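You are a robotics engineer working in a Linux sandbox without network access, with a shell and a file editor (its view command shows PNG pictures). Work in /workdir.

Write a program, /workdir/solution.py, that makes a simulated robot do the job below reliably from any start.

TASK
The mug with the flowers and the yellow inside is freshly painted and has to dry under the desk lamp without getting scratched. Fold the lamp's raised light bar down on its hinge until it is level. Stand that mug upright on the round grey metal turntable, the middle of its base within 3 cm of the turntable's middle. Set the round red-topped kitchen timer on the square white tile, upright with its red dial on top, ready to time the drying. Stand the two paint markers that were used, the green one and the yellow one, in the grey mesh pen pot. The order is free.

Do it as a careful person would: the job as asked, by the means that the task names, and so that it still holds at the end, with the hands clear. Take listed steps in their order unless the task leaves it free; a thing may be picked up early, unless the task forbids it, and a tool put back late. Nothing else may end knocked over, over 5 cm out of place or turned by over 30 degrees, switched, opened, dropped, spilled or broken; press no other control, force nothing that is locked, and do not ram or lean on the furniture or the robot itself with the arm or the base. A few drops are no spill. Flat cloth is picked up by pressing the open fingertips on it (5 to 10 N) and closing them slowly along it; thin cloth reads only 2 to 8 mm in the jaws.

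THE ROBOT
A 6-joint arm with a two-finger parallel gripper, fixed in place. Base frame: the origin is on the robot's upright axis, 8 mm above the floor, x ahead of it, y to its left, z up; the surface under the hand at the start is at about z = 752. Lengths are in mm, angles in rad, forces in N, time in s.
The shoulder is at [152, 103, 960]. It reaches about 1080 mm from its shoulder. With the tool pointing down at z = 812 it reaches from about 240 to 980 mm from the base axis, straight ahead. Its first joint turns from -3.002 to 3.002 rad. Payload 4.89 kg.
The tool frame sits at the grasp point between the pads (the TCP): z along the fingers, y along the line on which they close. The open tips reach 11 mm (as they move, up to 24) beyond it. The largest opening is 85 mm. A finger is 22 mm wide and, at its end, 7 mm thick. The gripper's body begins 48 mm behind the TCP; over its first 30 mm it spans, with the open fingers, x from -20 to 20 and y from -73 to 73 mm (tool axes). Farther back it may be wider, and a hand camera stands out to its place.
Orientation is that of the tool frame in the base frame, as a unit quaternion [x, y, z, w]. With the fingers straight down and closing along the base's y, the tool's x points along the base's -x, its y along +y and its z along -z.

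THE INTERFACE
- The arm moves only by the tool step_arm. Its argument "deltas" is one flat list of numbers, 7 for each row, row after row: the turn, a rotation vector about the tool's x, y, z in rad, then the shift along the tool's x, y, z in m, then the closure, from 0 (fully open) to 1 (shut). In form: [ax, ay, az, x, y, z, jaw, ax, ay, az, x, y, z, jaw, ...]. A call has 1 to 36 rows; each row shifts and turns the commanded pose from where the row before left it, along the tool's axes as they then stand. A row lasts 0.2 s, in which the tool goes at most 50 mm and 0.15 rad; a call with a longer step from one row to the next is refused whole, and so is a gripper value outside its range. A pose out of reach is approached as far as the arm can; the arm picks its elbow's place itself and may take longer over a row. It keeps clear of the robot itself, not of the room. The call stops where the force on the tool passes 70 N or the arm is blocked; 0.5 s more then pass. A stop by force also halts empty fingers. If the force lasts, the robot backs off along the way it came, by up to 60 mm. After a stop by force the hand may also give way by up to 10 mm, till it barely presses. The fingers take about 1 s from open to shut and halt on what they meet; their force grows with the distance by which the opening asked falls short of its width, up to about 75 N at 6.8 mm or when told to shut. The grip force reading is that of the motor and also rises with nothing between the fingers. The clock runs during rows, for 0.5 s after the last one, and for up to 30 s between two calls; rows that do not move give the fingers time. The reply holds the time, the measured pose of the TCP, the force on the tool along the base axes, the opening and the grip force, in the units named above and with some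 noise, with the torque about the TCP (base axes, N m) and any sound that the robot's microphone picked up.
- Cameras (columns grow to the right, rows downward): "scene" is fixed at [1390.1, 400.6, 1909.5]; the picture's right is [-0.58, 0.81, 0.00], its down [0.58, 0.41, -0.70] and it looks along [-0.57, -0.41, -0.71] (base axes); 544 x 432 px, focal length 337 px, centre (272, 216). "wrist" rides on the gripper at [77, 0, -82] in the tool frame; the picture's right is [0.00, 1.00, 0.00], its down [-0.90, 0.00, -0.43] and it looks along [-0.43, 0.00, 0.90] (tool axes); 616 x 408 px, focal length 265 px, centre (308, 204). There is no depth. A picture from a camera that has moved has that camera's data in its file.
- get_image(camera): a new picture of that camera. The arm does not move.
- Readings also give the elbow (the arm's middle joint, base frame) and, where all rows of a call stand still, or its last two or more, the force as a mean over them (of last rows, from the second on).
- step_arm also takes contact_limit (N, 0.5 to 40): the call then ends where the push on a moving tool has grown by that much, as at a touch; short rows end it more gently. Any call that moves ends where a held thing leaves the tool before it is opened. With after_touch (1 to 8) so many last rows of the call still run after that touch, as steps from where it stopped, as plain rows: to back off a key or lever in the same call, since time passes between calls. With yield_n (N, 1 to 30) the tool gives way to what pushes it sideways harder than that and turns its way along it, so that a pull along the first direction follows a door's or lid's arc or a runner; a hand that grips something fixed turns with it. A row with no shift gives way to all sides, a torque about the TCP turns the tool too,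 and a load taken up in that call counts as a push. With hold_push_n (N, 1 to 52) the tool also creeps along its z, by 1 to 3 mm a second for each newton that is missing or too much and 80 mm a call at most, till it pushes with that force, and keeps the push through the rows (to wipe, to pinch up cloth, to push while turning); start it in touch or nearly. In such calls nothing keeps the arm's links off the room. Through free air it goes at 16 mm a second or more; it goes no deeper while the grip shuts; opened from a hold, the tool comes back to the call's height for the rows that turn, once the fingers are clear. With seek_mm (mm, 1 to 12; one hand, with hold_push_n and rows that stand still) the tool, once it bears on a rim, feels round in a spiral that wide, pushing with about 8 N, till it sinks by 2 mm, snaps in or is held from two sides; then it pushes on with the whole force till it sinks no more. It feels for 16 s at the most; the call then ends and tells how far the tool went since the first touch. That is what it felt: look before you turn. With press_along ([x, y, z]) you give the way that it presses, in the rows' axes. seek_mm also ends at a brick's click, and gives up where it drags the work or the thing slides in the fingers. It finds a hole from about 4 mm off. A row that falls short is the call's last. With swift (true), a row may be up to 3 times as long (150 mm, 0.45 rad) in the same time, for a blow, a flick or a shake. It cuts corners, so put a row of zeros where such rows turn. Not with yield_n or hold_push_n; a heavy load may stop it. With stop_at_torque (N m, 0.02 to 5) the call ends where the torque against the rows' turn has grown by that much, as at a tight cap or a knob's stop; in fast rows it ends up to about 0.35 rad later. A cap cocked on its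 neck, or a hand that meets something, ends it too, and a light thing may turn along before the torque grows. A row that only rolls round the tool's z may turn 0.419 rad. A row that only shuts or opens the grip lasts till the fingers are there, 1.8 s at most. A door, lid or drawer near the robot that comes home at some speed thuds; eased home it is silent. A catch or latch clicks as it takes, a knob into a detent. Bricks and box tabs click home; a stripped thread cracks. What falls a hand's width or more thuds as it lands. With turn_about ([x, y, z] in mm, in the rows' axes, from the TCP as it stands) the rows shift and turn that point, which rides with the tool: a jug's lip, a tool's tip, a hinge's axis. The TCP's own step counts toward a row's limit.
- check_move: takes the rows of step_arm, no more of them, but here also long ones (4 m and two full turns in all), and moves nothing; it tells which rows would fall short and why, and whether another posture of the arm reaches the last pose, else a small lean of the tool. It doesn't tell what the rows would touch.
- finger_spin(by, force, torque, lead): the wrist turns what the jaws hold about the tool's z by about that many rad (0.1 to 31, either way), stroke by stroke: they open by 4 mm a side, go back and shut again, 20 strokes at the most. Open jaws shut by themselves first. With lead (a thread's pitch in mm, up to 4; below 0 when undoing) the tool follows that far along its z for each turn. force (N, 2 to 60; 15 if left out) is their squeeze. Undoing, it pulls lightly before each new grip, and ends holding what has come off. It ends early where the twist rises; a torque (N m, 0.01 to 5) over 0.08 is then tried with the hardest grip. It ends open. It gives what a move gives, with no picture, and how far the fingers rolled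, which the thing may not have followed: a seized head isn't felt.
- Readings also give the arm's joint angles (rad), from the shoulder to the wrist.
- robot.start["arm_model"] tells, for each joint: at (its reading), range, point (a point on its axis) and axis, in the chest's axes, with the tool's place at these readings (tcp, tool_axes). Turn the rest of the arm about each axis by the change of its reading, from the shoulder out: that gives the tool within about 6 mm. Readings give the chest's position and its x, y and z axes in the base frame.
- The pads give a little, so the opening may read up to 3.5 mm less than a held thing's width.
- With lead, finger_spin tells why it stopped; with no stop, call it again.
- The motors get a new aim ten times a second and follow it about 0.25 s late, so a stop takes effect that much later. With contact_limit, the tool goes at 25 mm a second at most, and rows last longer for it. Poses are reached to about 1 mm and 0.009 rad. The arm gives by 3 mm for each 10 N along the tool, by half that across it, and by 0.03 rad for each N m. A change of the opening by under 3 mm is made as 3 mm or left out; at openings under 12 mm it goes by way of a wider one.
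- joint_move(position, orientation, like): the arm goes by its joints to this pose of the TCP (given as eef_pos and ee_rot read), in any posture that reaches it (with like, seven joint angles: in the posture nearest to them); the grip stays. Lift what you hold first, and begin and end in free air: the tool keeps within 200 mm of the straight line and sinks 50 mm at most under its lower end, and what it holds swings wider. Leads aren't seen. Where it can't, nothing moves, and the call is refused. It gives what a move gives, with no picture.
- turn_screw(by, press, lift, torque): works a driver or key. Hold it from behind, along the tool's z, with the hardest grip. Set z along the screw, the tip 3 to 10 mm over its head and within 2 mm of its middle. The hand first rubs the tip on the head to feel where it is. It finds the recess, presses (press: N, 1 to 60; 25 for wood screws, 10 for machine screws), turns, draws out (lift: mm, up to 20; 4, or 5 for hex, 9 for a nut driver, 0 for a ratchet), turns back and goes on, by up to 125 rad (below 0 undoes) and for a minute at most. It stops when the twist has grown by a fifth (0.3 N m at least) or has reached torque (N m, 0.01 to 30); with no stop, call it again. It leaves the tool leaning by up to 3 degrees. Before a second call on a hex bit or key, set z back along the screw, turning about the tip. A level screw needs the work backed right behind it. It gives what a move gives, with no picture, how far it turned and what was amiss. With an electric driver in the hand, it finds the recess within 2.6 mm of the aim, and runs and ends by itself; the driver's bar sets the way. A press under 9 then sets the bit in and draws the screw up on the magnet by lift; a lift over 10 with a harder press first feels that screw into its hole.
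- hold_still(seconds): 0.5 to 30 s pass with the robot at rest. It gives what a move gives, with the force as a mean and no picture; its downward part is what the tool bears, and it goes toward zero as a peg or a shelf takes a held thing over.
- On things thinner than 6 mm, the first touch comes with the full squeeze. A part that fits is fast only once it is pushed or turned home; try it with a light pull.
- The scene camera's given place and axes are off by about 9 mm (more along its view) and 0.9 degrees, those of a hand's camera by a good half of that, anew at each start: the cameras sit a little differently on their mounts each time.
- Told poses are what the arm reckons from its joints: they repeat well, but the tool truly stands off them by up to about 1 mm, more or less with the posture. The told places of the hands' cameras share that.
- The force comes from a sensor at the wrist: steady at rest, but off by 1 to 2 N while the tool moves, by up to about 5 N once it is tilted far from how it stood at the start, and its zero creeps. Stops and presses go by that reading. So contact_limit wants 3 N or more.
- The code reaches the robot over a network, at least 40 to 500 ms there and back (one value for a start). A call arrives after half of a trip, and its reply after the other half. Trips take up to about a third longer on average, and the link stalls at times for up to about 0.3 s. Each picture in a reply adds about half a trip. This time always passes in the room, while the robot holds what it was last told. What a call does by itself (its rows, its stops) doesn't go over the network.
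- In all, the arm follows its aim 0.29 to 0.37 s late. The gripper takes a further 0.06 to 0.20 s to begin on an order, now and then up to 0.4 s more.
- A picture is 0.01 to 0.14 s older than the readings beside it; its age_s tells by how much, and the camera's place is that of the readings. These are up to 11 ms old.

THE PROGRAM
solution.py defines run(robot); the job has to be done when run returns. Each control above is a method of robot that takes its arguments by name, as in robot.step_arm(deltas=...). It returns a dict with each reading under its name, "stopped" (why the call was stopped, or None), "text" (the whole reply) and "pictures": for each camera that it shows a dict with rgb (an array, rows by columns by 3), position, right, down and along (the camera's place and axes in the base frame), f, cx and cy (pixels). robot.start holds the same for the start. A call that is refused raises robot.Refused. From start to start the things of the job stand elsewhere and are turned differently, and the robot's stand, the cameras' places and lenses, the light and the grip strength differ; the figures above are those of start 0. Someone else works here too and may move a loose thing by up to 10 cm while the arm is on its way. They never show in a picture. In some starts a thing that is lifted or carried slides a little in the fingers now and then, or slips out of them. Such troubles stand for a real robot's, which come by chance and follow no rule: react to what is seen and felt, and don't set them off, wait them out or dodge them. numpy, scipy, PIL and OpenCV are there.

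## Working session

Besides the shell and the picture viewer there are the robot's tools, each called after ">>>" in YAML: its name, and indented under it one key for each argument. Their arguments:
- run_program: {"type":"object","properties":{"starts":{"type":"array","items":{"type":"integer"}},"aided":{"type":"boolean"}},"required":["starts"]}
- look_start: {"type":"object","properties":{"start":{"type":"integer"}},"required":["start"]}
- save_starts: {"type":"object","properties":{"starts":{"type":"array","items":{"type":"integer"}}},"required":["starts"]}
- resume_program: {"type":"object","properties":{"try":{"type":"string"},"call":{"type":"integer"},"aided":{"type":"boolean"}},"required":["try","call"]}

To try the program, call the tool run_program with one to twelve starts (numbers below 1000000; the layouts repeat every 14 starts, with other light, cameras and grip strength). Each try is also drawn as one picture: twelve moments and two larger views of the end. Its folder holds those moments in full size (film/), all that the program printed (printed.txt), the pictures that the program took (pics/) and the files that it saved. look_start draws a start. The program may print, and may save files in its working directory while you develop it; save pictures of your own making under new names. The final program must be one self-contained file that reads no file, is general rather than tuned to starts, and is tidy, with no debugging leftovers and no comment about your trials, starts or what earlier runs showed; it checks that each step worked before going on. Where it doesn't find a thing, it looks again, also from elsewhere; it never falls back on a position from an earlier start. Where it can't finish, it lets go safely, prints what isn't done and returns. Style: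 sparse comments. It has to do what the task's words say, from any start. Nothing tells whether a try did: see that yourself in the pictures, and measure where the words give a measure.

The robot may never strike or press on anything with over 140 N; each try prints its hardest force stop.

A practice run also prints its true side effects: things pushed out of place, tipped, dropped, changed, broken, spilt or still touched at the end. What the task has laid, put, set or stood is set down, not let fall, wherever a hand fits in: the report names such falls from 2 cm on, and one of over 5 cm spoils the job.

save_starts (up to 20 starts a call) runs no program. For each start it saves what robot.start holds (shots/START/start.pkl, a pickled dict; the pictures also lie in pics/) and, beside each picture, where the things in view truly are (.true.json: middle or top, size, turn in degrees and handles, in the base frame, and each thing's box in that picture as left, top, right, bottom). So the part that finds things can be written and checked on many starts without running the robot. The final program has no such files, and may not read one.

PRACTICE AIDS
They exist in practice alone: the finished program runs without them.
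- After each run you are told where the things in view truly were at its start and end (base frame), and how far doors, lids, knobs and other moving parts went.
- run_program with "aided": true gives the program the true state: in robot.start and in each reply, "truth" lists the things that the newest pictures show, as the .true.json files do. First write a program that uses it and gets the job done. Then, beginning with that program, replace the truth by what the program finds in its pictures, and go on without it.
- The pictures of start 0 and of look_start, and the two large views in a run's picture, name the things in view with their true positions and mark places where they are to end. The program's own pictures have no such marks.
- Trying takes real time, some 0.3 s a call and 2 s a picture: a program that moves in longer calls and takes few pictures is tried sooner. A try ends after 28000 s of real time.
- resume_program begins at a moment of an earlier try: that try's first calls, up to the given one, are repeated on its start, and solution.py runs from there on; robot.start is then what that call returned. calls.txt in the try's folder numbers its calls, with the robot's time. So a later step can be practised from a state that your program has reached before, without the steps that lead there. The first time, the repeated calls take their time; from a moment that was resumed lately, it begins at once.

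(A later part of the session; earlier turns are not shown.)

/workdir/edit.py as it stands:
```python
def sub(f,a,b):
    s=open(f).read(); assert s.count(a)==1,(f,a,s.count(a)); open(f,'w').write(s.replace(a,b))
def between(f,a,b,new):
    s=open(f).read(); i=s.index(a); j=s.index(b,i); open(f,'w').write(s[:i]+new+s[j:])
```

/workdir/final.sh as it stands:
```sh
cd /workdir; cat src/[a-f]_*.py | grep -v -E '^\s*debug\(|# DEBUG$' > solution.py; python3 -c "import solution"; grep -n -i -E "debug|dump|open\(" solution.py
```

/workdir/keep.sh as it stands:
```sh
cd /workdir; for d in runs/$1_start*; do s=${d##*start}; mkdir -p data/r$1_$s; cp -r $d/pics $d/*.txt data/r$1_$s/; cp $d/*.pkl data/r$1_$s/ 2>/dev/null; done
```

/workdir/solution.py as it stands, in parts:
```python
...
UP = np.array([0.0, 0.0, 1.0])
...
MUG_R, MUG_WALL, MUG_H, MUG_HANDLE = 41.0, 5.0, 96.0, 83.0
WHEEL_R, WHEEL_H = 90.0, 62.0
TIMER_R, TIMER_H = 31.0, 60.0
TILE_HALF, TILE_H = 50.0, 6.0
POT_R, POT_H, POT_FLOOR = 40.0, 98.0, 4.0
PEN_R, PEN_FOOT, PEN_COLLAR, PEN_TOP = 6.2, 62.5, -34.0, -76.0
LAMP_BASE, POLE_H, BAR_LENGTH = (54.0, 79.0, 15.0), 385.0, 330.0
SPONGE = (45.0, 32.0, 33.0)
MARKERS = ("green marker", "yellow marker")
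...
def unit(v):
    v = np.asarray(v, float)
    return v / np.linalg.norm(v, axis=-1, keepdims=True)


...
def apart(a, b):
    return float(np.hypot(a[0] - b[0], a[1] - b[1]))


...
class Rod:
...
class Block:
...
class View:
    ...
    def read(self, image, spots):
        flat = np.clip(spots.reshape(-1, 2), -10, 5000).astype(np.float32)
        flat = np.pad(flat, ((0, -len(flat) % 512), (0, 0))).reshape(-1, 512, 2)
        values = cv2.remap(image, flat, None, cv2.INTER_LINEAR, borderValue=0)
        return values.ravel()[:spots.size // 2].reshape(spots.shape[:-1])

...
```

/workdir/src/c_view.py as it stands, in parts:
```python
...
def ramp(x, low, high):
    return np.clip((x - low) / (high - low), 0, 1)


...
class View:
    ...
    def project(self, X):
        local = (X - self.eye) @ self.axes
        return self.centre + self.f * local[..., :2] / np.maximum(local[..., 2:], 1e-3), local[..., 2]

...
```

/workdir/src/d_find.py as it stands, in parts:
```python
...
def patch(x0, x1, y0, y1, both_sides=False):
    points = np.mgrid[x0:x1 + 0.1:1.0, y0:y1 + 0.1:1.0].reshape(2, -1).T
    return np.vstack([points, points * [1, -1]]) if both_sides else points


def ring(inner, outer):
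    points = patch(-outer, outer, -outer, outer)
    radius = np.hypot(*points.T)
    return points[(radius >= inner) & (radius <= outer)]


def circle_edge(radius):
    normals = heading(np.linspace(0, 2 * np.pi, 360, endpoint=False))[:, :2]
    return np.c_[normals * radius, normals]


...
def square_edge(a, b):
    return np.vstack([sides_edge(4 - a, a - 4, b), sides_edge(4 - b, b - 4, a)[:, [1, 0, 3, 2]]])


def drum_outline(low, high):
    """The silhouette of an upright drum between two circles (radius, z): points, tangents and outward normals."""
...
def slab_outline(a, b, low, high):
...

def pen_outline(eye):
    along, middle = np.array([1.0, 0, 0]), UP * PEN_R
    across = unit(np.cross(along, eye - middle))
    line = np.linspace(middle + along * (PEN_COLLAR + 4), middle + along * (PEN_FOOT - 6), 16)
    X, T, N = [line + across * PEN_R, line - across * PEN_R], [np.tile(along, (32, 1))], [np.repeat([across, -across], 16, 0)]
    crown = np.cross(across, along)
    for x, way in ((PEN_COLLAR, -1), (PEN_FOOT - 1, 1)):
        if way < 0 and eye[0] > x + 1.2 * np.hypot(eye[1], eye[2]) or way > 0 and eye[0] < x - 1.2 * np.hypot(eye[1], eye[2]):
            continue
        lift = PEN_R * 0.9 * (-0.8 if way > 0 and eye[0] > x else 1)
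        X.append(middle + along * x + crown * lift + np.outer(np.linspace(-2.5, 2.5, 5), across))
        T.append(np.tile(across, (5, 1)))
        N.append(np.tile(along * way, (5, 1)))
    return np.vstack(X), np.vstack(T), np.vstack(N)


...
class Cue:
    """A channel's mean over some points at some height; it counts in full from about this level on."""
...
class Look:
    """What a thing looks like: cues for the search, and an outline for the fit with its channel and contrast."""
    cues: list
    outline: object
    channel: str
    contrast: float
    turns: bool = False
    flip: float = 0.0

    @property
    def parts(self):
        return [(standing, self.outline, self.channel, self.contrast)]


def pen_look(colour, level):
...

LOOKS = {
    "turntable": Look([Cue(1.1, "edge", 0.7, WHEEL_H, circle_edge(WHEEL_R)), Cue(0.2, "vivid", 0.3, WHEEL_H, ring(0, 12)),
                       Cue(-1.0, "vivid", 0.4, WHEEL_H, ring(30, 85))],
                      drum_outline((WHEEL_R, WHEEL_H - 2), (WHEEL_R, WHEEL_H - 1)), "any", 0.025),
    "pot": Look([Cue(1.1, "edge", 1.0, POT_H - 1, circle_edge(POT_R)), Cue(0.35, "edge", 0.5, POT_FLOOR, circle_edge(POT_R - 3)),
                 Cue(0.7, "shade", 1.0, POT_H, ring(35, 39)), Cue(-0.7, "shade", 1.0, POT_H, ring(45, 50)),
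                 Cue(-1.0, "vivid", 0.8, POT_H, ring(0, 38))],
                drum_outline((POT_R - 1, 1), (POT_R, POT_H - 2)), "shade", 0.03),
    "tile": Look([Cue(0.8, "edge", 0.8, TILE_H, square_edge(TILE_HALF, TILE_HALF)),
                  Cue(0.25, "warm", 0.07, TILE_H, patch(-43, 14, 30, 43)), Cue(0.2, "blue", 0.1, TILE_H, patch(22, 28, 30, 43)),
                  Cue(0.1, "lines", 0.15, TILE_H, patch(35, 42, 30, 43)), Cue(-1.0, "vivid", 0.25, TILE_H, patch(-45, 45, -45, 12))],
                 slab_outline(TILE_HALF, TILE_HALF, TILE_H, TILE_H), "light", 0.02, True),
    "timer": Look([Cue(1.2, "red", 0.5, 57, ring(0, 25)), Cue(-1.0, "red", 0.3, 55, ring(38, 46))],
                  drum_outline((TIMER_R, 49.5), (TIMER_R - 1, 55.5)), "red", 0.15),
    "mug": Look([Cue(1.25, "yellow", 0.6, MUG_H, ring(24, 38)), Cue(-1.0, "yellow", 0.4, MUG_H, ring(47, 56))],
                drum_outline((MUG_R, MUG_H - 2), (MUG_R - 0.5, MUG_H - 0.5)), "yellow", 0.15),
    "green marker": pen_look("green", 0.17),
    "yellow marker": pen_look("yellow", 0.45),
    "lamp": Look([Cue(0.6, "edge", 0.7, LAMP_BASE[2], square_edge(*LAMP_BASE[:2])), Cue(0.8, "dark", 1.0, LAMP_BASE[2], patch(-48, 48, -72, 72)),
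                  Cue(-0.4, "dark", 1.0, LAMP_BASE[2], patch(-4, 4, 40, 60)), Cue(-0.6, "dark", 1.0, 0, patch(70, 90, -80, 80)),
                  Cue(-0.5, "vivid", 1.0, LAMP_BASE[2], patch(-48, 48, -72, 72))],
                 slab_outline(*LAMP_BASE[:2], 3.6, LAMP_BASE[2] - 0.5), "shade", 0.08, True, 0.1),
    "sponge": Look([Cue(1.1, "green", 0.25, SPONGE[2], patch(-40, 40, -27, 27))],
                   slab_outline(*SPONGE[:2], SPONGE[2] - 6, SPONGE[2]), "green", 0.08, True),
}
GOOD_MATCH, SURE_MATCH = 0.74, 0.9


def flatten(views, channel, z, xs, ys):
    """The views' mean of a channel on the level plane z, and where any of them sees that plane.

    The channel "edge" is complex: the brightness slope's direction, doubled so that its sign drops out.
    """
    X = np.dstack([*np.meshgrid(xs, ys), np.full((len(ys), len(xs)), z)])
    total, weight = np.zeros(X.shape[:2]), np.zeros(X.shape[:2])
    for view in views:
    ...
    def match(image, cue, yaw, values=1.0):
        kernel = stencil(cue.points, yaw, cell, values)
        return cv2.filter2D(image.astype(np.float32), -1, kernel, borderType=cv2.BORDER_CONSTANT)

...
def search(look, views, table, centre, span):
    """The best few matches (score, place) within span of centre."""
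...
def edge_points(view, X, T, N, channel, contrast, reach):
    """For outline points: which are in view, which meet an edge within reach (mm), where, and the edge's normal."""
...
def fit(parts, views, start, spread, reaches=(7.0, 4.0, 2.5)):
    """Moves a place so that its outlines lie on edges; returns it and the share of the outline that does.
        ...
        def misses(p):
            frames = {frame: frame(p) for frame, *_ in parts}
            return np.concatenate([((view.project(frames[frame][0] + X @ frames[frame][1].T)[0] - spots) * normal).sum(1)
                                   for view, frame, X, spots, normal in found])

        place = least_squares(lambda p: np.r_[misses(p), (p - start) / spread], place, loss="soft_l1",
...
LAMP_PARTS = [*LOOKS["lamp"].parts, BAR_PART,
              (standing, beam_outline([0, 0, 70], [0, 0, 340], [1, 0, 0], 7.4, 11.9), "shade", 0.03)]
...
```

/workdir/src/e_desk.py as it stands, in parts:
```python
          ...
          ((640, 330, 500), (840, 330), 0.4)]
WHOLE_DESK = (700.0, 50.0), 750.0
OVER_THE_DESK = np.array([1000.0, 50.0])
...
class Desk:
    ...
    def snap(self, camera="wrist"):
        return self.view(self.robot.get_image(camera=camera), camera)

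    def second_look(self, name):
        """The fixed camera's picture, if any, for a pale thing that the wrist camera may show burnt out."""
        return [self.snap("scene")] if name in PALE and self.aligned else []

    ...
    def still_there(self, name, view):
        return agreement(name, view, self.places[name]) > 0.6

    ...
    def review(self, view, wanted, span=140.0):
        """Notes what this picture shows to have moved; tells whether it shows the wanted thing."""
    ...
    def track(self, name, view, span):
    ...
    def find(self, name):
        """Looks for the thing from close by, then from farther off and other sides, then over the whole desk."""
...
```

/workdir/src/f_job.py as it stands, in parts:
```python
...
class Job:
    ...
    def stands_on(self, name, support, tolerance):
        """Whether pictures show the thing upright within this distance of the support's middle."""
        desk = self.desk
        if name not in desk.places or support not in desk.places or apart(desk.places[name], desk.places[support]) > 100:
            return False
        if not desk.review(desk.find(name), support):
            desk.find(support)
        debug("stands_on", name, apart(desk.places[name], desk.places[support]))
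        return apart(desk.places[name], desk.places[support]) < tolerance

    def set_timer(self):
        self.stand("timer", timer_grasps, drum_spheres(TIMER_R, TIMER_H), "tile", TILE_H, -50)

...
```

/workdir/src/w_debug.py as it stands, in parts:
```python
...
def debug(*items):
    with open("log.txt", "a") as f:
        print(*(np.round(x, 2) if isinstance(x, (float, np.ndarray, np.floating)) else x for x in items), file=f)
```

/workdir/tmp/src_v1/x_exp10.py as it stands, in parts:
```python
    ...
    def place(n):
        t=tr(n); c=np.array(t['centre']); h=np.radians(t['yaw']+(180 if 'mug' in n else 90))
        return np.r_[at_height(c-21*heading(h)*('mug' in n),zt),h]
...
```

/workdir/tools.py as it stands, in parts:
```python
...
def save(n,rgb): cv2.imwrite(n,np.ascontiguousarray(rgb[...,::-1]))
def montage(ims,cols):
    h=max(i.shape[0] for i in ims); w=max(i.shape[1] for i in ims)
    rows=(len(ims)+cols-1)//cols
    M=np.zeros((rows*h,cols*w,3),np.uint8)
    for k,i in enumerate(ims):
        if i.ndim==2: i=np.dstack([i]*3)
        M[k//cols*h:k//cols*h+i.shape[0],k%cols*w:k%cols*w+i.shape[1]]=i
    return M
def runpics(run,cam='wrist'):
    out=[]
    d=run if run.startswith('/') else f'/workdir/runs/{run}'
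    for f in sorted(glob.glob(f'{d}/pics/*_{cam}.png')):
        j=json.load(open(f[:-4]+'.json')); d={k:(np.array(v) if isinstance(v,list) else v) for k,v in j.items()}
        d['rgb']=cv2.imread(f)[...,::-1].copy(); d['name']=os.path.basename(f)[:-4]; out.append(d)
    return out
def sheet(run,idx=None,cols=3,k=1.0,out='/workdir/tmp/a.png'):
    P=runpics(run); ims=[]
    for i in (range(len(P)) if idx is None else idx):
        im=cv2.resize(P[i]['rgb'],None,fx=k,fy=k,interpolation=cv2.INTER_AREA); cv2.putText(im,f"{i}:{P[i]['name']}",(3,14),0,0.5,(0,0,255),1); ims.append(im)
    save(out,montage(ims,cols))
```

```bash
cd /workdir && grep -n -v -E '^\s*debug\(' src/[a-f]_*.py | awk -F: '{l=$0; sub(/^[^:]*:[^:]*:/,"",l); if (length(l)>120) print}' ; python3 - <<'E'
import ast,re,collections
s=open('solution.py').read(); t=ast.parse(s)
names=set()
for n in ast.walk(t):
    if isinstance(n,(ast.FunctionDef,ast.ClassDef)): names.add(n.name)
    if isinstance(n,ast.Name) and isinstance(n.ctx,ast.Store): names.add(n.id)
    if isinstance(n,ast.Attribute) and isinstance(n.ctx,ast.Store): names.add(n.attr)
    if isinstance(n,ast.arg): names.add(n.arg)
c=collections.Counter(re.findall(r'\w+',s))
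print([n for n in names if c[n]<2])
for f in ast.walk(t):
    if isinstance(f,ast.FunctionDef):
        st={n.id for n in ast.walk(f) if isinstance(n,ast.Name) and isinstance(n.ctx,ast.Store)}|{a.arg for a in f.args.args}
        ld={n.id for n in ast.walk(f) if isinstance(n,ast.Name) and isinstance(n.ctx,ast.Load)}
        u=st-ld-{'_','self'}
        if u: print(f.name,u)
E
```

```text
src/c_view.py:16:    image += ramp(rgb.astype(np.float32), 245, 255) * (image.max(2, keepdims=True) - image)  # channels that are burnt out
src/d_find.py:48:            X = out * half + UP * (low if out @ eye > half else high) + np.outer(np.linspace(-0.8, 0.8, 12) * length, along)
src/d_find.py:58:    corners = np.array([side * i * half_side + np.cross(along, side) * j * half_other for i in (-1, 1) for j in (-1, 1)])
src/d_find.py:74:    X, T, N = [line + across * PEN_R, line - across * PEN_R], [np.tile(along, (32, 1))], [np.repeat([across, -across], 16, 0)]
src/d_find.py:77:        if way < 0 and eye[0] > x + 1.2 * np.hypot(eye[1], eye[2]) or way > 0 and eye[0] < x - 1.2 * np.hypot(eye[1], eye[2]):
src/d_find.py:123:    "turntable": Look([Cue(1.1, "edge", 0.7, WHEEL_H, circle_edge(WHEEL_R)), Cue(0.2, "vivid", 0.3, WHEEL_H, ring(0, 12)),
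src/d_find.py:126:    "pot": Look([Cue(1.1, "edge", 1.0, POT_H - 1, circle_edge(POT_R)), Cue(0.35, "edge", 0.5, POT_FLOOR, circle_edge(POT_R - 3)),
src/d_find.py:131:                  Cue(0.25, "warm", 0.07, TILE_H, patch(-43, 14, 30, 43)), Cue(0.2, "blue", 0.1, TILE_H, patch(22, 28, 30, 43)),
src/d_find.py:132:                  Cue(0.1, "lines", 0.15, TILE_H, patch(35, 42, 30, 43)), Cue(-1.0, "vivid", 0.25, TILE_H, patch(-45, 45, -45, 12))],
src/d_find.py:140:    "lamp": Look([Cue(0.6, "edge", 0.7, LAMP_BASE[2], square_edge(*LAMP_BASE[:2])), Cue(0.8, "dark", 1.0, LAMP_BASE[2], patch(-48, 48, -72, 72)),
src/d_find.py:141:                  Cue(-0.4, "dark", 1.0, LAMP_BASE[2], patch(-4, 4, 40, 60)), Cue(-0.6, "dark", 1.0, 0, patch(70, 90, -80, 80)),
src/d_find.py:163:        values = view.read(cv2.GaussianBlur(view.channels["shade" if channel == "edge" else channel], (0, 0), blur), spots)
src/d_find.py:269:            seen, met, spots, normal = edge_points(view, origin + X @ axes.T, T @ axes.T, N @ axes.T, channel, contrast, reach)
src/d_find.py:278:            return np.concatenate([((view.project(frames[frame][0] + X @ frames[frame][1].T)[0] - spots) * normal).sum(1)
src/d_find.py:297:        score, seen = max(search(LOOKS[name], [view], place[2], place, 70), key=lambda match: match[0], default=(0, None))
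src/d_find.py:375:    lamp, _ = fit(LAMP_PARTS, views, np.r_[place[:4], angles[ridge.argmax()]], (10, 10, 0.3, 0.03, 0.1), (12, 7, 4, 2.5))
src/e_desk.py:6:SURVEY = [((400, -60, 560), (640, -230), -0.6), ((430, -140, 450), (520, -120), -1.5), ((580, -40, 450), (740, -120), 0.2),
src/e_desk.py:43:            return [Drum(foot + UP * MUG_H, MUG_R, MUG_WALL), Rod(grip - ahead * 25, grip, 11), Rod(grip, grip - UP * 60, 11)]
src/e_desk.py:47:            return [Block(foot, place[3], np.add(LAMP_BASE, 2)), Block(foot, place[3], (12, 65, 28)), Rod(foot, hinge, 18),
src/e_desk.py:59:        return [a + (b - a) * share for a, b in itertools.combinations(self.places.values(), 2) for share in (0.25, 0.5, 0.75)]
src/e_desk.py:94:        return self.still_there(name, self.snap()) or any(self.still_there(name, view) for view in self.second_look(name))
src/e_desk.py:141:        return self.track(wanted, view, span) or any(self.track(wanted, other, span) for other in self.second_look(wanted))
src/f_job.py:32:    for side, off, tilt, depth in itertools.product((1, -1), np.arange(0.7, np.pi, 0.2), (0.3, 0.42, 0.55, 0.7, 0.85), (36, 30, 24, 18)):
src/f_job.py:45:    for end, inset, tilt, width in itertools.product((1, -1), (20, 30, 40), (0.62, 0.72, 0.48, 0.33, 0.2), (34.0, 26.0)):
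src/f_job.py:157:        """Sets the held thing down by touch, lets go and draws the hand off; returns the thing's new origin and axes."""
src/f_job.py:213:        if name not in desk.places or support not in desk.places or apart(desk.places[name], desk.places[support]) > 100:
src/f_job.py:300:            **{f"the {name} in the pen pot": (partial(self.in_pot, name), partial(self.pot_marker, name)) for name in MARKERS},
[]
```

```bash
cd /workdir && cp solution.py tmp/before.py && cat > tmp/e3.py <<'E'
import sys; sys.path.insert(0,'/workdir')
from edit import *
f='src/c_view.py'
sub(f,'''    image += ramp(rgb.astype(np.float32), 245, 255) * (image.max(2, keepdims=True) - image)  # channels that are burnt out
''','''    burnt_out = ramp(rgb.astype(np.float32), 245, 255)
    image += burnt_out * (image.max(2, keepdims=True) - image)
''')
f='src/d_find.py'
sub(f,'''            X = out * half + UP * (low if out @ eye > half else high) + np.outer(np.linspace(-0.8, 0.8, 12) * length, along)
''','''            middle = out * half + UP * (low if out @ eye > half else high)
            X = middle + np.outer(np.linspace(-0.8, 0.8, 12) * length, along)
''')
sub(f,'''    corners = np.array([side * i * half_side + np.cross(along, side) * j * half_other for i in (-1, 1) for j in (-1, 1)])
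''','''    other = np.cross(along, side)
    corners = np.array([side * i * half_side + other * j * half_other for i in (-1, 1) for j in (-1, 1)])
''')
between(f,'def pen_outline(eye):','        lift = PEN_R','''def pen_outline(eye):
    """The sides of a lying marker's coloured barrel, and those of its ends that are not hidden."""
    along, middle = np.array([1.0, 0, 0]), UP * PEN_R
    across = unit(np.cross(along, eye - middle))
    line = np.linspace(middle + along * (PEN_COLLAR + 4), middle + along * (PEN_FOOT - 6), 16)
    X = [line + across * PEN_R, line - across * PEN_R]
    T, N = [np.tile(along, (32, 1))], [np.repeat([across, -across], 16, 0)]
    crown = np.cross(across, along)
    for x, way in ((PEN_COLLAR, -1), (PEN_FOOT - 1, 1)):
        if way * (x - eye[0]) > 1.2 * np.hypot(eye[1], eye[2]):
            continue
''')
between(f,'LOOKS = {','GOOD_MATCH, SURE','''LOOKS = {
    "turntable": Look([Cue(1.1, "edge", 0.7, WHEEL_H, circle_edge(WHEEL_R)),
                       Cue(0.2, "vivid", 0.3, WHEEL_H, ring(0, 12)),
                       Cue(-1.0, "vivid", 0.4, WHEEL_H, ring(30, 85))],
                      drum_outline((WHEEL_R, WHEEL_H - 2), (WHEEL_R, WHEEL_H - 1)), "any", 0.025),
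    "pot": Look([Cue(1.1, "edge", 1.0, POT_H - 1, circle_edge(POT_R)),
                 Cue(0.35, "edge", 0.5, POT_FLOOR, circle_edge(POT_R - 3)),
                 Cue(0.7, "shade", 1.0, POT_H, ring(35, 39)),
                 Cue(-0.7, "shade", 1.0, POT_H, ring(45, 50)),
                 Cue(-1.0, "vivid", 0.8, POT_H, ring(0, 38))],
                drum_outline((POT_R - 1, 1), (POT_R, POT_H - 2)), "shade", 0.03),
    "tile": Look([Cue(0.8, "edge", 0.8, TILE_H, square_edge(TILE_HALF, TILE_HALF)),
                  Cue(0.25, "warm", 0.07, TILE_H, patch(-43, 14, 30, 43)),
                  Cue(0.2, "blue", 0.1, TILE_H, patch(22, 28, 30, 43)),
                  Cue(0.1, "lines", 0.15, TILE_H, patch(35, 42, 30, 43)),
                  Cue(-1.0, "vivid", 0.25, TILE_H, patch(-45, 45, -45, 12))],
                 slab_outline(TILE_HALF, TILE_HALF, TILE_H, TILE_H), "light", 0.02, True),
    "timer": Look([Cue(1.2, "red", 0.5, 57, ring(0, 25)),
                   Cue(-1.0, "red", 0.3, 55, ring(38, 46))],
                  drum_outline((TIMER_R, 49.5), (TIMER_R - 1, 55.5)), "red", 0.15),
    "mug": Look([Cue(1.25, "yellow", 0.6, MUG_H, ring(24, 38)),
                 Cue(-1.0, "yellow", 0.4, MUG_H, ring(47, 56))],
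                drum_outline((MUG_R, MUG_H - 2), (MUG_R - 0.5, MUG_H - 0.5)), "yellow", 0.15),
    "green marker": pen_look("green", 0.17),
    "yellow marker": pen_look("yellow", 0.45),
    "lamp": Look([Cue(0.6, "edge", 0.7, LAMP_BASE[2], square_edge(*LAMP_BASE[:2])),
                  Cue(0.8, "dark", 1.0, LAMP_BASE[2], patch(-48, 48, -72, 72)),
                  Cue(-0.4, "dark", 1.0, LAMP_BASE[2], patch(-4, 4, 40, 60)),
                  Cue(-0.6, "dark", 1.0, 0, patch(70, 90, -80, 80)),
                  Cue(-0.5, "vivid", 1.0, LAMP_BASE[2], patch(-48, 48, -72, 72))],
                 slab_outline(*LAMP_BASE[:2], 3.6, LAMP_BASE[2] - 0.5), "shade", 0.08, True, 0.1),
    "sponge": Look([Cue(1.1, "green", 0.25, SPONGE[2], patch(-40, 40, -27, 27))],
                   slab_outline(*SPONGE[:2], SPONGE[2] - 6, SPONGE[2]), "green", 0.08, True),
}
''')
sub(f,'''    """What a thing looks like: cues for the search, and an outline for the fit with its channel and contrast."""
''','''    """What a thing looks like: cues for the search, and an outline for the fit with its channel and contrast.

    A thing with a flip looks much the same when turned round and shifted by that much.
    """
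''')
sub(f,'''        values = view.read(cv2.GaussianBlur(view.channels["shade" if channel == "edge" else channel], (0, 0), blur), spots)
''','''        image = view.channels["shade" if channel == "edge" else channel]
        values = view.read(cv2.GaussianBlur(image, (0, 0), blur), spots)
''')
sub(f,'''            seen, met, spots, normal = edge_points(view, origin + X @ axes.T, T @ axes.T, N @ axes.T, channel, contrast, reach)
''','''            placed = origin + X @ axes.T, T @ axes.T, N @ axes.T
            seen, met, spots, normal = edge_points(view, *placed, channel, contrast, reach)
''')
sub(f,'''            frames = {frame: frame(p) for frame, *_ in parts}
            return np.concatenate([((view.project(frames[frame][0] + X @ frames[frame][1].T)[0] - spots) * normal).sum(1)
                                   for view, frame, X, spots, normal in found])
''','''            at = {frame: frame(p) for frame, *_ in parts}
            return np.concatenate([((view.project(at[frame][0] + X @ at[frame][1].T)[0] - spots) * normal).sum(1)
                                   for view, frame, X, spots, normal in found])
''')
sub(f,'''        score, seen = max(search(LOOKS[name], [view], place[2], place, 70), key=lambda match: match[0], default=(0, None))
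''','''        matches = search(LOOKS[name], [view], place[2], place, 70)
        score, seen = max(matches, key=lambda match: match[0], default=(0, None))
''')
sub(f,'''    lamp, _ = fit(LAMP_PARTS, views, np.r_[place[:4], angles[ridge.argmax()]], (10, 10, 0.3, 0.03, 0.1), (12, 7, 4, 2.5))
''','''    guess = np.r_[place[:4], angles[ridge.argmax()]]
    lamp, _ = fit(LAMP_PARTS, views, guess, (10, 10, 0.3, 0.03, 0.1), (12, 7, 4, 2.5))
''')
f='src/e_desk.py'
between(f,'SURVEY = [','WHOLE_DESK =','''SURVEY = [((400, -60, 560), (640, -230), -0.6), ((430, -140, 450), (520, -120), -1.5),
          ((580, -40, 450), (740, -120), 0.2), ((430, 120, 480), (560, 40), 1.2),
          ((640, 160, 480), (820, 160), -0.9), ((700, 360, 440), (860, 400), 1.7),
          ((640, 330, 500), (840, 330), 0.4)]
''')
sub(f,'''MUG_R, MUG_WALL), Rod(grip - ahead * 25, grip, 11), Rod(grip''','''MUG_R, MUG_WALL),
                    Rod(grip - ahead * 25, grip, 11), Rod(grip''')
sub(f,'''            return [Block(foot, place[3], np.add(LAMP_BASE, 2)), Block(foot, place[3], (12, 65, 28)), Rod(foot, hinge, 18),
                    *(Rod(hinge, hinge + BAR_LENGTH * (ahead * np.cos(a) + UP * np.sin(a)), 22) for a in angles)]
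''','''            bars = [Rod(hinge, hinge + BAR_LENGTH * (ahead * np.cos(a) + UP * np.sin(a)), 22) for a in angles]
            return [Block(foot, place[3], np.add(LAMP_BASE, 2)), Block(foot, place[3], (12, 65, 28)),
                    Rod(foot, hinge, 18), *bars]
''')
sub(f,'''        return [a + (b - a) * share for a, b in itertools.combinations(self.places.values(), 2) for share in (0.25, 0.5, 0.75)]
''','''        pairs = itertools.combinations(self.places.values(), 2)
        return [a + (b - a) * share for a, b in pairs for share in (0.25, 0.5, 0.75)]
''')
sub(f,'''        return self.still_there(name, self.snap()) or any(self.still_there(name, view) for view in self.second_look(name))
''','''        return (self.still_there(name, self.snap())
                or any(self.still_there(name, view) for view in self.second_look(name)))
''')
sub(f,'''        return self.track(wanted, view, span) or any(self.track(wanted, other, span) for other in self.second_look(wanted))
''','''        return (self.track(wanted, view, span)
                or any(self.track(wanted, other, span) for other in self.second_look(wanted)))
''')
f='src/f_job.py'
sub(f,'''    for side, off, tilt, depth in itertools.product((1, -1), np.arange(0.7, np.pi, 0.2), (0.3, 0.42, 0.55, 0.7, 0.85), (36, 30, 24, 18)):
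''','''    tilts, depths = (0.3, 0.42, 0.55, 0.7, 0.85), (36, 30, 24, 18)
    for side, off, tilt, depth in itertools.product((1, -1), np.arange(0.7, np.pi, 0.2), tilts, depths):
''')
sub(f,'''    for end, inset, tilt, width in itertools.product((1, -1), (20, 30, 40), (0.62, 0.72, 0.48, 0.33, 0.2), (34.0, 26.0)):
''','''    insets, tilts = (20, 30, 40), (0.62, 0.72, 0.48, 0.33, 0.2)
    for end, inset, tilt, width in itertools.product((1, -1), insets, tilts, (34.0, 26.0)):
''')
sub(f,'''lets go and draws the hand off; returns the thing's new origin and axes."""''','''lets go and draws the hand off; returns its new origin and axes."""''')
between(f,'''        desk = self.desk
        if name not in desk.places or support''','    def set_timer','''        desk, places = self.desk, self.desk.places
        if name not in places or support not in places or apart(places[name], places[support]) > 100:
            return False
        if not desk.review(desk.find(name), support):
            desk.find(support)
        debug("stands_on", name, apart(places[name], places[support]))
        return apart(places[name], places[support]) < tolerance

''')
sub(f,'''partial(self.pot_marker, name)) for name in MARKERS},''','''partial(self.pot_marker, name))
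               for name in MARKERS},''')
E
python3 tmp/e3.py; bash final.sh; awk 'length>120' solution.py; grep -n "#" solution.py
```

```text
48:# ---------------------------------------------------------------- geometry
278:# ---------------------------------------------------------------- motion
280:HUB = np.array([520.0, 80.0, 0.0])  # the arm is at ease above this spot
402:            if touch < 4 or before - touch < 1.5:  # an early touch counts once it repeats
492:# ---------------------------------------------------------------- pictures
619:# ---------------------------------------------------------------- finding things
620:# A thing's place is (x, y, z of its foot, yaw). A search over flattened views finds it roughly;
621:# fitting its outline to the edges in the pictures makes that exact.
1015:# ---------------------------------------------------------------- the desk
1017:# A sweep over the space in front of the robot: the camera's place above the desk, its aim on the desk, its yaw.
1211:# ---------------------------------------------------------------- the job
1213:# The opening to ask for, and the least and the most that it reads with the thing in the fingers.
1256:        if inset < 14 + 42 * tilt:  # else the hand would meet the pot's rim
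1507:        for _ in range(2):  # the second round checks that everything still holds
```

>>> run_program:
  starts: [1000,1001,1002,1003,1004,1005,1006,1007,1008,1009,1010,1011]

```text
start 1000: the program ran to its end; ended at 458 s after 254 calls; force stops 0; side effects: none; picture: runs/034_start1000/film.png
truly, at the start (base frame, mm): light bar of the lamp middle [828.0, -277.0, 1282.0], turned to 60.0 degrees (shut 0.0, open 60.0); daisy mug middle [786.0, 433.0, 801.0], turned -130.0 degrees; middle of the banding wheel top [893.0, 241.0, 815.0], turned -130.0 degrees; kitchen timer middle [599.0, -227.0, 771.0], turned -99.0 degrees; test tile middle [719.0, 86.0, 756.0], turned 41.0 degrees; new green paint marker middle [537.0, 148.0, 760.0], turned -130.0 degrees; pen pot middle [390.0, 56.0, 802.0], turned -4.0 degrees; yellow paint marker middle [615.0, 240.0, 760.0], turned -130.0 degrees
truly, at the end (base frame, mm): light bar of the lamp middle [880.0, -213.0, 1139.0], turned to -0.0 degrees (shut 0.0, open 60.0); daisy mug middle [904.0, 263.0, 863.0], turned -109.0 degrees; kitchen timer middle [718.0, 86.0, 777.0], turned -74.0 degrees; test tile middle [719.0, 86.0, 756.0], turned 41.0 degrees; pen pot middle [390.0, 56.0, 802.0], turned -4.0 degrees; yellow paint marker middle [384.0, 77.0, 819.0], turned -90.0 degrees
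truly, parts that move: light bar of the lamp turns from 0 (shut) to 60 (open) degrees: 60 at the start, -0 to 60 on the way, -0 at the end; dial turns from 0 (shut) to 355 (open) degrees: 0 at the start, 0 to 0 on the way, 0 at the end; wheel head turns from 0 (shut) to 360 (open) degrees: -0 at the start, -0 to 1.3 on the way, 0.7 at the end; lamp switch turns from -10 (shut) to 10 (open) degrees: 10 at the start, 10 to 10 on the way, 10 at the end
Trouble: the arm was stopped (stopped in row 8: the held thing left the tool; the commanded pose is now the measured one).
Done.

start 1001: the program ran to its end; ended at 421 s after 237 calls; force stops 0; side effects: none; picture: runs/034_start1001/film.png
truly, at the start (base frame, mm): light bar of the lamp middle [771.0, -354.0, 1280.0], turned to 60.0 degrees (shut 0.0, open 60.0); daisy mug middle [790.0, 360.0, 800.0], turned -133.0 degrees; middle of the banding wheel top [860.0, 161.0, 814.0], turned -133.0 degrees; kitchen timer middle [493.0, -187.0, 769.0], turned -100.0 degrees; test tile middle [656.0, 43.0, 755.0], turned -145.0 degrees; new green paint marker middle [501.0, 85.0, 758.0], turned -133.0 degrees; pen pot middle [387.0, -69.0, 801.0], turned 106.0 degrees; yellow paint marker middle [582.0, 173.0, 758.0], turned -133.0 degrees
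truly, at the end (base frame, mm): light bar of the lamp middle [827.0, -293.0, 1137.0], turned to -0.0 degrees (shut 0.0, open 60.0); daisy mug middle [871.0, 185.0, 862.0], turned -111.0 degrees; kitchen timer middle [656.0, 44.0, 775.0], turned -76.0 degrees; test tile middle [656.0, 43.0, 755.0], turned -145.0 degrees; new green paint marker middle [366.0, -59.0, 818.0], turned -78.0 degrees; pen pot middle [387.0, -69.0, 801.0], turned 106.0 degrees; yellow paint marker middle [384.0, -92.0, 818.0], turned -79.0 degrees
truly, parts that move: light bar of the lamp turns from 0 (shut) to 60 (open) degrees: 60 at the start, -0 to 60 on the way, -0 at the end; dial turns from 0 (shut) to 355 (open) degrees: 0 at the start, 0 to 0 on the way, 0 at the end; lamp switch turns from -10 (shut) to 10 (open) degrees: 10 at the start, 10 to 10 on the way, 10 at the end; wheel head turns from 0 (shut) to 360 (open) degrees: -0 at the start, -0.2 to -0 on the way, -0.2 at the end
Done.

start 1002: the program ran to its end; ended at 427 s after 226 calls; force stops 0; side effects: none; picture: runs/034_start1002/film.png
truly, at the start (base frame, mm): light bar of the lamp middle [763.0, -426.0, 1294.0], turned to 60.0 degrees (shut 0.0, open 60.0); daisy mug middle [794.0, 303.0, 813.0], turned -142.0 degrees; middle of the banding wheel top [929.0, 69.0, 827.0], turned -142.0 degrees; kitchen timer middle [498.0, -244.0, 783.0], turned -105.0 degrees; test tile middle [745.0, -16.0, 768.0], turned -104.0 degrees; new green paint marker middle [562.0, 49.0, 772.0], turned -142.0 degrees; pen pot middle [380.0, -106.0, 814.0], turned 99.0 degrees; yellow paint marker middle [656.0, 124.0, 772.0], turned -142.0 degrees
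truly, at the end (base frame, mm): light bar of the lamp middle [828.0, -374.0, 1151.0], turned to 0.2 degrees (shut 0.0, open 60.0); daisy mug middle [944.0, 89.0, 875.0], turned -123.0 degrees; kitchen timer middle [746.0, -15.0, 789.0], turned -80.0 degrees; test tile middle [746.0, -16.0, 768.0], turned -104.0 degrees; new green paint marker middle [379.0, -127.0, 831.0], turned -76.0 degrees; pen pot middle [380.0, -106.0, 814.0], turned 99.0 degrees; yellow paint marker middle [375.0, -84.0, 831.0], turned -93.0 degrees
truly, parts that move: light bar of the lamp turns from 0 (shut) to 60 (open) degrees: 60 at the start, 0.2 to 60 on the way, 0.2 at the end; dial turns from 0 (shut) to 355 (open) degrees: 0 at the start, 0 to 0.4 on the way, 0.4 at the end; wheel head turns from 0 (shut) to 360 (open) degrees: -0 at the start, -0 to 0.9 on the way, 0.7 at the end; lamp switch turns from -10 (shut) to 10 (open) degrees: 10 at the start, 10 to 10 on the way, 10 at the end
Done.

start 1003: the program ran to its end; ended at 364 s after 227 calls; force stops 0; side effects: none; picture: runs/034_start1003/film.png
truly, at the start (base frame, mm): light bar of the lamp middle [767.0, -324.0, 1297.0], turned to 60.0 degrees (shut 0.0, open 60.0); daisy mug middle [853.0, 495.0, 817.0], turned -134.0 degrees; middle of the banding wheel top [864.0, 189.0, 831.0], turned -134.0 degrees; kitchen timer middle [685.0, -193.0, 786.0], turned 140.0 degrees; test tile middle [703.0, 64.0, 772.0], turned -39.0 degrees; new green paint marker middle [503.0, 119.0, 775.0], turned -134.0 degrees; pen pot middle [403.0, 3.0, 818.0], turned -83.0 degrees; yellow paint marker middle [586.0, 206.0, 775.0], turned -134.0 degrees
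truly, at the end (base frame, mm): light bar of the lamp middle [824.0, -263.0, 1155.0], turned to 0.1 degrees (shut 0.0, open 60.0); daisy mug middle [874.0, 214.0, 879.0], turned -106.0 degrees; kitchen timer middle [704.0, 65.0, 792.0], turned 161.0 degrees; test tile middle [703.0, 64.0, 772.0], turned -39.0 degrees; pen pot middle [403.0, 3.0, 818.0], turned -83.0 degrees; yellow paint marker middle [399.0, -19.0, 835.0], turned -87.0 degrees
truly, parts that move: light bar of the lamp turns from 0 (shut) to 60 (open) degrees: 60 at the start, 0.1 to 60 on the way, 0.1 at the end; dial turns from 0 (shut) to 355 (open) degrees: 0 at the start, 0 to 0.2 on the way, 0.2 at the end; lamp switch turns from -10 (shut) to 10 (open) degrees: 10 at the start, 10 to 10 on the way, 10 at the end; wheel head turns from 0 (shut) to 360 (open) degrees: -0 at the start, -0 to 4 on the way, 4 at the end
Done.

start 1004: the program ran to its end; ended at 443 s after 227 calls; force stops 0; side effects: none; picture: runs/034_start1004/film.png
truly, at the start (base frame, mm): light bar of the lamp middle [777.0, -299.0, 1289.0], turned to 60.0 degrees (shut 0.0, open 60.0); daisy mug middle [841.0, 534.0, 809.0], turned -134.0 degrees; middle of the banding wheel top [873.0, 214.0, 823.0], turned -134.0 degrees; kitchen timer middle [448.0, -129.0, 778.0], turned 22.0 degrees; test tile middle [743.0, 34.0, 764.0], turned -126.0 degrees; new green paint marker middle [513.0, 144.0, 767.0], turned -134.0 degrees; pen pot middle [387.0, 13.0, 810.0], turned -85.0 degrees; yellow paint marker middle [595.0, 230.0, 767.0], turned -134.0 degrees
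truly, at the end (base frame, mm): light bar of the lamp middle [833.0, -238.0, 1146.0], turned to -0.0 degrees (shut 0.0, open 60.0); daisy mug middle [884.0, 237.0, 871.0], turned -110.0 degrees; kitchen timer middle [743.0, 34.0, 784.0], turned 41.0 degrees; test tile middle [743.0, 34.0, 764.0], turned -126.0 degrees; new green paint marker middle [377.0, 33.0, 827.0], turned -86.0 degrees; pen pot middle [387.0, 13.0, 810.0], turned -85.0 degrees; yellow paint marker middle [380.0, -10.0, 827.0], turned -87.0 degrees
truly, parts that move: light bar of the lamp turns from 0 (shut) to 60 (open) degrees: 60 at the start, -0 to 60 on the way, -0 at the end; dial turns from 0 (shut) to 355 (open) degrees: 0 at the start, 0 to 0.1 on the way, 0.1 at the end; lamp switch turns from -10 (shut) to 10 (open) degrees: 10 at the start, 10 to 10 on the way, 10 at the end; wheel head turns from 0 (shut) to 360 (open) degrees: -0 at the start, -0 to 1.3 on the way, 0.9 at the end
Done.

start 1005: the program ran to its end; ended at 389 s after 236 calls; force stops 0; side effects: none; picture: runs/034_start1005/film.png
truly, at the start (base frame, mm): light bar of the lamp middle [802.0, -272.0, 1279.0], turned to 60.0 degrees (shut 0.0, open 60.0); daisy mug middle [925.0, 446.0, 799.0], turned -131.0 degrees; middle of the banding wheel top [871.0, 245.0, 813.0], turned -131.0 degrees; kitchen timer middle [499.0, -126.0, 768.0], turned 6.0 degrees; test tile middle [717.0, 126.0, 754.0], turned -54.0 degrees; new green paint marker middle [515.0, 156.0, 757.0], turned -131.0 degrees; pen pot middle [485.0, 41.0, 800.0], turned 25.0 degrees; yellow paint marker middle [593.0, 247.0, 757.0], turned -131.0 degrees
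truly, at the end (base frame, mm): light bar of the lamp middle [856.0, -208.0, 1136.0], turned to 0.1 degrees (shut 0.0, open 60.0); daisy mug middle [882.0, 268.0, 861.0], turned -109.0 degrees; kitchen timer middle [718.0, 125.0, 774.0], turned 30.0 degrees; test tile middle [717.0, 126.0, 754.0], turned -54.0 degrees; new green paint marker middle [479.0, 62.0, 817.0], turned -89.0 degrees; pen pot middle [485.0, 41.0, 800.0], turned 25.0 degrees; yellow paint marker middle [479.0, 20.0, 817.0], turned -91.0 degrees
truly, parts that move: light bar of the lamp turns from 0 (shut) to 60 (open) degrees: 60 at the start, 0.1 to 60 on the way, 0.1 at the end; dial turns from 0 (shut) to 355 (open) degrees: 0 at the start, 0 to 0 on the way, 0 at the end; lamp switch turns from -10 (shut) to 10 (open) degrees: 10 at the start, 10 to 10 on the way, 10 at the end; wheel head turns from 0 (shut) to 360 (open) degrees: -0 at the start, -0.5 to -0 on the way, -0.5 at the end
Done.

start 1006: the program ran to its end; ended at 435 s after 226 calls; force stops 0; side effects: none; picture: runs/034_start1006/film.png
truly, at the start (base frame, mm): light bar of the lamp middle [762.0, -351.0, 1290.0], turned to 60.0 degrees (shut 0.0, open 60.0); daisy mug middle [846.0, 415.0, 809.0], turned -137.0 degrees; middle of the banding wheel top [892.0, 155.0, 823.0], turned -137.0 degrees; kitchen timer middle [643.0, -280.0, 779.0], turned -55.0 degrees; test tile middle [721.0, -6.0, 764.0], turned 33.0 degrees; new green paint marker middle [528.0, 108.0, 768.0], turned -137.0 degrees; pen pot middle [525.0, -44.0, 810.0], turned -95.0 degrees; yellow paint marker middle [616.0, 189.0, 768.0], turned -137.0 degrees
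truly, at the end (base frame, mm): light bar of the lamp middle [823.0, -293.0, 1148.0], turned to 0.4 degrees (shut 0.0, open 60.0); daisy mug middle [906.0, 177.0, 871.0], turned -117.0 degrees; kitchen timer middle [722.0, -6.0, 785.0], turned -23.0 degrees; test tile middle [721.0, -6.0, 764.0], turned 33.0 degrees; new green paint marker middle [505.0, -33.0, 827.0], turned -80.0 degrees; pen pot middle [525.0, -44.0, 810.0], turned -95.0 degrees; yellow paint marker middle [534.0, -63.0, 827.0], turned -44.0 degrees
truly, parts that move: light bar of the lamp turns from 0 (shut) to 60 (open) degrees: 60 at the start, 0.4 to 60 on the way, 0.4 at the end; dial turns from 0 (shut) to 355 (open) degrees: 0 at the start, 0 to 0.1 on the way, 0.1 at the end; lamp switch turns from -10 (shut) to 10 (open) degrees: 10 at the start, 10 to 10 on the way, 10 at the end; wheel head turns from 0 (shut) to 360 (open) degrees: -0 at the start, -0.5 to -0 on the way, -0.5 at the end
Done.

start 1007: the program ran to its end; ended at 440 s after 226 calls; force stops 0; side effects: none; picture: runs/034_start1007/film.png
truly, at the start (base frame, mm): light bar of the lamp middle [751.0, -443.0, 1286.0], turned to 60.0 degrees (shut 0.0, open 60.0); daisy mug middle [927.0, 295.0, 805.0], turned -140.0 degrees; middle of the banding wheel top [902.0, 57.0, 819.0], turned -140.0 degrees; kitchen timer middle [584.0, -322.0, 774.0], turned -149.0 degrees; test tile middle [688.0, -60.0, 760.0], turned 63.0 degrees; new green paint marker middle [536.0, 26.0, 763.0], turned -140.0 degrees; pen pot middle [444.0, -211.0, 806.0], turned -53.0 degrees; yellow paint marker middle [627.0, 103.0, 763.0], turned -140.0 degrees
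truly, at the end (base frame, mm): light bar of the lamp middle [815.0, -388.0, 1143.0], turned to 0.2 degrees (shut 0.0, open 60.0); daisy mug middle [917.0, 78.0, 867.0], turned -119.0 degrees; kitchen timer middle [689.0, -59.0, 780.0], turned -108.0 degrees; test tile middle [688.0, -60.0, 760.0], turned 63.0 degrees; new green paint marker middle [430.0, -196.0, 823.0], turned -65.0 degrees; pen pot middle [444.0, -211.0, 806.0], turned -53.0 degrees; yellow paint marker middle [447.0, -232.0, 823.0], turned -65.0 degrees
truly, parts that move: light bar of the lamp turns from 0 (shut) to 60 (open) degrees: 60 at the start, 0.2 to 60 on the way, 0.2 at the end; dial turns from 0 (shut) to 355 (open) degrees: 0 at the start, 0 to 0 on the way, 0 at the end; wheel head turns from 0 (shut) to 360 (open) degrees: -0 at the start, -0.3 to -0 on the way, -0.3 at the end; lamp switch turns from -10 (shut) to 10 (open) degrees: 10 at the start, 10 to 10 on the way, 10 at the end
Done.

start 1008: the program ran to its end; ended at 592 s after 292 calls; force stops 0; side effects: none; picture: runs/034_start1008/film.png
truly, at the start (base frame, mm): light bar of the lamp middle [792.0, -369.0, 1280.0], turned to 60.0 degrees (shut 0.0, open 60.0); daisy mug middle [924.0, 400.0, 800.0], turned -136.0 degrees; middle of the banding wheel top [904.0, 141.0, 814.0], turned -136.0 degrees; kitchen timer middle [660.0, -301.0, 769.0], turned -103.0 degrees; test tile middle [743.0, 37.0, 755.0], turned 32.0 degrees; new green paint marker middle [542.0, 82.0, 758.0], turned -136.0 degrees; pen pot middle [464.0, -149.0, 801.0], turned 88.0 degrees; yellow paint marker middle [627.0, 166.0, 758.0], turned -136.0 degrees
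truly, at the end (base frame, mm): light bar of the lamp middle [852.0, -308.0, 1137.0], turned to -0.0 degrees (shut 0.0, open 60.0); daisy mug middle [918.0, 153.0, 862.0], turned -124.0 degrees; kitchen timer middle [743.0, 37.0, 775.0], turned -76.0 degrees; test tile middle [743.0, 37.0, 755.0], turned 32.0 degrees; new green paint marker middle [441.0, -144.0, 818.0], turned -70.0 degrees; pen pot middle [464.0, -149.0, 801.0], turned 88.0 degrees; yellow paint marker middle [464.0, -170.0, 818.0], turned -70.0 degrees
truly, parts that move: light bar of the lamp turns from 0 (shut) to 60 (open) degrees: 60 at the start, -0 to 60 on the way, -0 at the end; dial turns from 0 (shut) to 355 (open) degrees: 0 at the start, 0 to 0.2 on the way, 0.2 at the end; wheel head turns from 0 (shut) to 360 (open) degrees: -0 at the start, -2.4 to 0.9 on the way, -2.4 at the end; lamp switch turns from -10 (shut) to 10 (open) degrees: 10 at the start, 10 to 10 on the way, 10 at the end
Trouble: the tile is not to be seen.
Not done: the timer on the tile.

start 1009: the program ran to its end; ended at 451 s after 289 calls; force stops 0; side effects: none; picture: runs/034_start1009/film.png
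truly, at the start (base frame, mm): light bar of the lamp middle [755.0, -363.0, 1298.0], turned to 60.0 degrees (shut 0.0, open 60.0); daisy mug middle [882.0, 418.0, 818.0], turned -139.0 degrees; middle of the banding wheel top [895.0, 140.0, 832.0], turned -139.0 degrees; kitchen timer middle [477.0, -36.0, 787.0], turned 16.0 degrees; test tile middle [749.0, -28.0, 773.0], turned -131.0 degrees; new green paint marker middle [529.0, 101.0, 776.0], turned -139.0 degrees; pen pot middle [677.0, 64.0, 819.0], turned -58.0 degrees; yellow paint marker middle [619.0, 180.0, 776.0], turned -139.0 degrees
truly, at the end (base frame, mm): light bar of the lamp middle [817.0, -308.0, 1156.0], turned to 0.5 degrees (shut 0.0, open 60.0); daisy mug middle [909.0, 162.0, 880.0], turned -114.0 degrees; kitchen timer middle [749.0, -29.0, 793.0], turned 8.0 degrees; test tile middle [749.0, -28.0, 773.0], turned -131.0 degrees; new green paint marker middle [676.0, 88.0, 836.0], turned -138.0 degrees; pen pot middle [677.0, 64.0, 819.0], turned -58.0 degrees; yellow paint marker middle [652.0, 65.0, 836.0], turned -162.0 degrees
truly, parts that move: light bar of the lamp turns from 0 (shut) to 60 (open) degrees: 60 at the start, 0.5 to 60 on the way, 0.5 at the end; dial turns from 0 (shut) to 355 (open) degrees: 0 at the start, 0 to 1 on the way, 1 at the end; lamp switch turns from -10 (shut) to 10 (open) degrees: 10 at the start, 10 to 10 on the way, 10 at the end; wheel head turns from 0 (shut) to 360 (open) degrees: -0 at the start, -0.5 to -0 on the way, -0.5 at the end
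Trouble: the arm was stopped (stopped in row 6: the held thing left the tool; the commanded pose is now the measured one).
Trouble: the arm was stopped (stopped in row 8: the held thing left the tool; the commanded pose is now the measured one).
Trouble: the arm was stopped (stopped in row 3: the held thing left the tool; the commanded pose is now the measured one).
Done.

start 1010: the program ran to its end; ended at 409 s after 227 calls; force stops 0; side effects: none; picture: runs/034_start1010/film.png
truly, at the start (base frame, mm): light bar of the lamp middle [788.0, -408.0, 1292.0], turned to 60.0 degrees (shut 0.0, open 60.0); daisy mug middle [980.0, 393.0, 812.0], turned -139.0 degrees; middle of the banding wheel top [930.0, 94.0, 826.0], turned -139.0 degrees; kitchen timer middle [560.0, -308.0, 781.0], turned 59.0 degrees; test tile middle [759.0, -81.0, 767.0], turned -108.0 degrees; new green paint marker middle [565.0, 57.0, 770.0], turned -139.0 degrees; pen pot middle [477.0, 34.0, 813.0], turned -137.0 degrees; yellow paint marker middle [655.0, 136.0, 770.0], turned -139.0 degrees
truly, at the end (base frame, mm): light bar of the lamp middle [849.0, -353.0, 1151.0], turned to 0.6 degrees (shut 0.0, open 60.0); daisy mug middle [953.0, 101.0, 874.0], turned -157.0 degrees; kitchen timer middle [760.0, -80.0, 787.0], turned 81.0 degrees; test tile middle [759.0, -81.0, 767.0], turned -108.0 degrees; new green paint marker middle [469.0, 11.0, 830.0], turned -89.0 degrees; pen pot middle [477.0, 34.0, 813.0], turned -137.0 degrees; yellow paint marker middle [469.0, 55.0, 830.0], turned -88.0 degrees
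truly, parts that move: light bar of the lamp turns from 0 (shut) to 60 (open) degrees: 60 at the start, 0.6 to 60 on the way, 0.6 at the end; dial turns from 0 (shut) to 355 (open) degrees: 0 at the start, 0 to 0 on the way, 0 at the end; wheel head turns from 0 (shut) to 360 (open) degrees: -0 at the start, -0 to 0.6 on the way, 0.6 at the end; lamp switch turns from -10 (shut) to 10 (open) degrees: 10 at the start, 10 to 10 on the way, 10 at the end
Done.

start 1011: the program ran to its end; ended at 438 s after 237 calls; force stops 0; side effects: none; picture: runs/034_start1011/film.png
truly, at the start (base frame, mm): light bar of the lamp middle [807.0, -273.0, 1288.0], turned to 60.0 degrees (shut 0.0, open 60.0); daisy mug middle [686.0, 436.0, 807.0], turned -130.0 degrees; middle of the banding wheel top [870.0, 246.0, 821.0], turned -130.0 degrees; kitchen timer middle [490.0, 55.0, 776.0], turned 13.0 degrees; test tile middle [717.0, 91.0, 762.0], turned -137.0 degrees; new green paint marker middle [515.0, 152.0, 765.0], turned -130.0 degrees; pen pot middle [404.0, -29.0, 808.0], turned -140.0 degrees; yellow paint marker middle [592.0, 244.0, 765.0], turned -130.0 degrees
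truly, at the end (base frame, mm): light bar of the lamp middle [861.0, -209.0, 1144.0], turned to -0.0 degrees (shut 0.0, open 60.0); daisy mug middle [880.0, 269.0, 869.0], turned -110.0 degrees; kitchen timer middle [718.0, 92.0, 782.0], turned 22.0 degrees; test tile middle [718.0, 91.0, 762.0], turned -137.0 degrees; new green paint marker middle [386.0, -43.0, 825.0], turned -82.0 degrees; pen pot middle [404.0, -29.0, 808.0], turned -140.0 degrees; yellow paint marker middle [396.0, -10.0, 825.0], turned -79.0 degrees
truly, parts that move: light bar of the lamp turns from 0 (shut) to 60 (open) degrees: 60 at the start, -0 to 60 on the way, -0 at the end; dial turns from 0 (shut) to 355 (open) degrees: 0 at the start, 0 to 0.1 on the way, 0.1 at the end; lamp switch turns from -10 (shut) to 10 (open) degrees: 10 at the start, 10 to 10 on the way, 10 at the end; wheel head turns from 0 (shut) to 360 (open) degrees: -0 at the start, -0 to 1.9 on the way, 1.4 at the end
Done.
```

```bash
cd /workdir && bash keep.sh 034; ls runs/034_start1008/pics | grep png | tr '\n' ' '; python3 - <<'E'
from tools import *
W=runpics('034_start1008'); S=runpics('034_start1008','scene')
n=[int(p['name'][:3]) for p in S]
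ims=[]
for p in S[1:5]:
    k=int(p['name'][:3]); w=[q for q in W if int(q['name'][:3])<k][-1]
    for q in (w,p):
        im=q['rgb'].copy(); cv2.putText(im,q['name'],(3,14),0,0.5,(0,0,255),1); ims.append(im)
save('tmp/a.png',montage(ims,4)); 
E
```

```text
000_scene.png 000_wrist.png 003_wrist.png 007_wrist.png 011_wrist.png 014_wrist.png 019_wrist.png 023_wrist.png 026_wrist.png 032_wrist.png 036_wrist.png 039_wrist.png 043_wrist.png 047_wrist.png 051_wrist.png 055_wrist.png 062_wrist.png 067_wrist.png 073_wrist.png 077_wrist.png 081_wrist.png 085_wrist.png 089_wrist.png 095_wrist.png 100_wrist.png 106_wrist.png 109_wrist.png 113_wrist.png 118_wrist.png 121_wrist.png 126_wrist.png 132_wrist.png 141_wrist.png 145_wrist.png 148_wrist.png 151_wrist.png 155_wrist.png 158_wrist.png 162_wrist.png 167_wrist.png 173_wrist.png 182_wrist.png 185_wrist.png 188_wrist.png 192_wrist.png 195_wrist.png 198_wrist.png 201_wrist.png 206_wrist.png 218_wrist.png 221_wrist.png 225_wrist.png 228_wrist.png 229_scene.png 232_wrist.png 233_scene.png 236_wrist.png 237_scene.png 240_wrist.png 241_scene.png 244_wrist.png 245_scene.png 248_wrist.png 251_wrist.png 254_wrist.png 257_wrist.png 261_wrist.png 264_wrist.png 267_wrist.png 268_scene.png 271_wrist.png 274_wrist.png 277_wrist.png 280_wrist.png 284_wrist.png 287_wrist.png 290_wrist.png 291_scene.png 295_wrist.png 298_wrist.png 301_wrist.png 304_wrist.png 307_wrist.png 311_wrist.png 314_wrist.png 317_wrist.png 320_wrist.png 323_wrist.png 327_wrist.png 330_wrist.png 
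```

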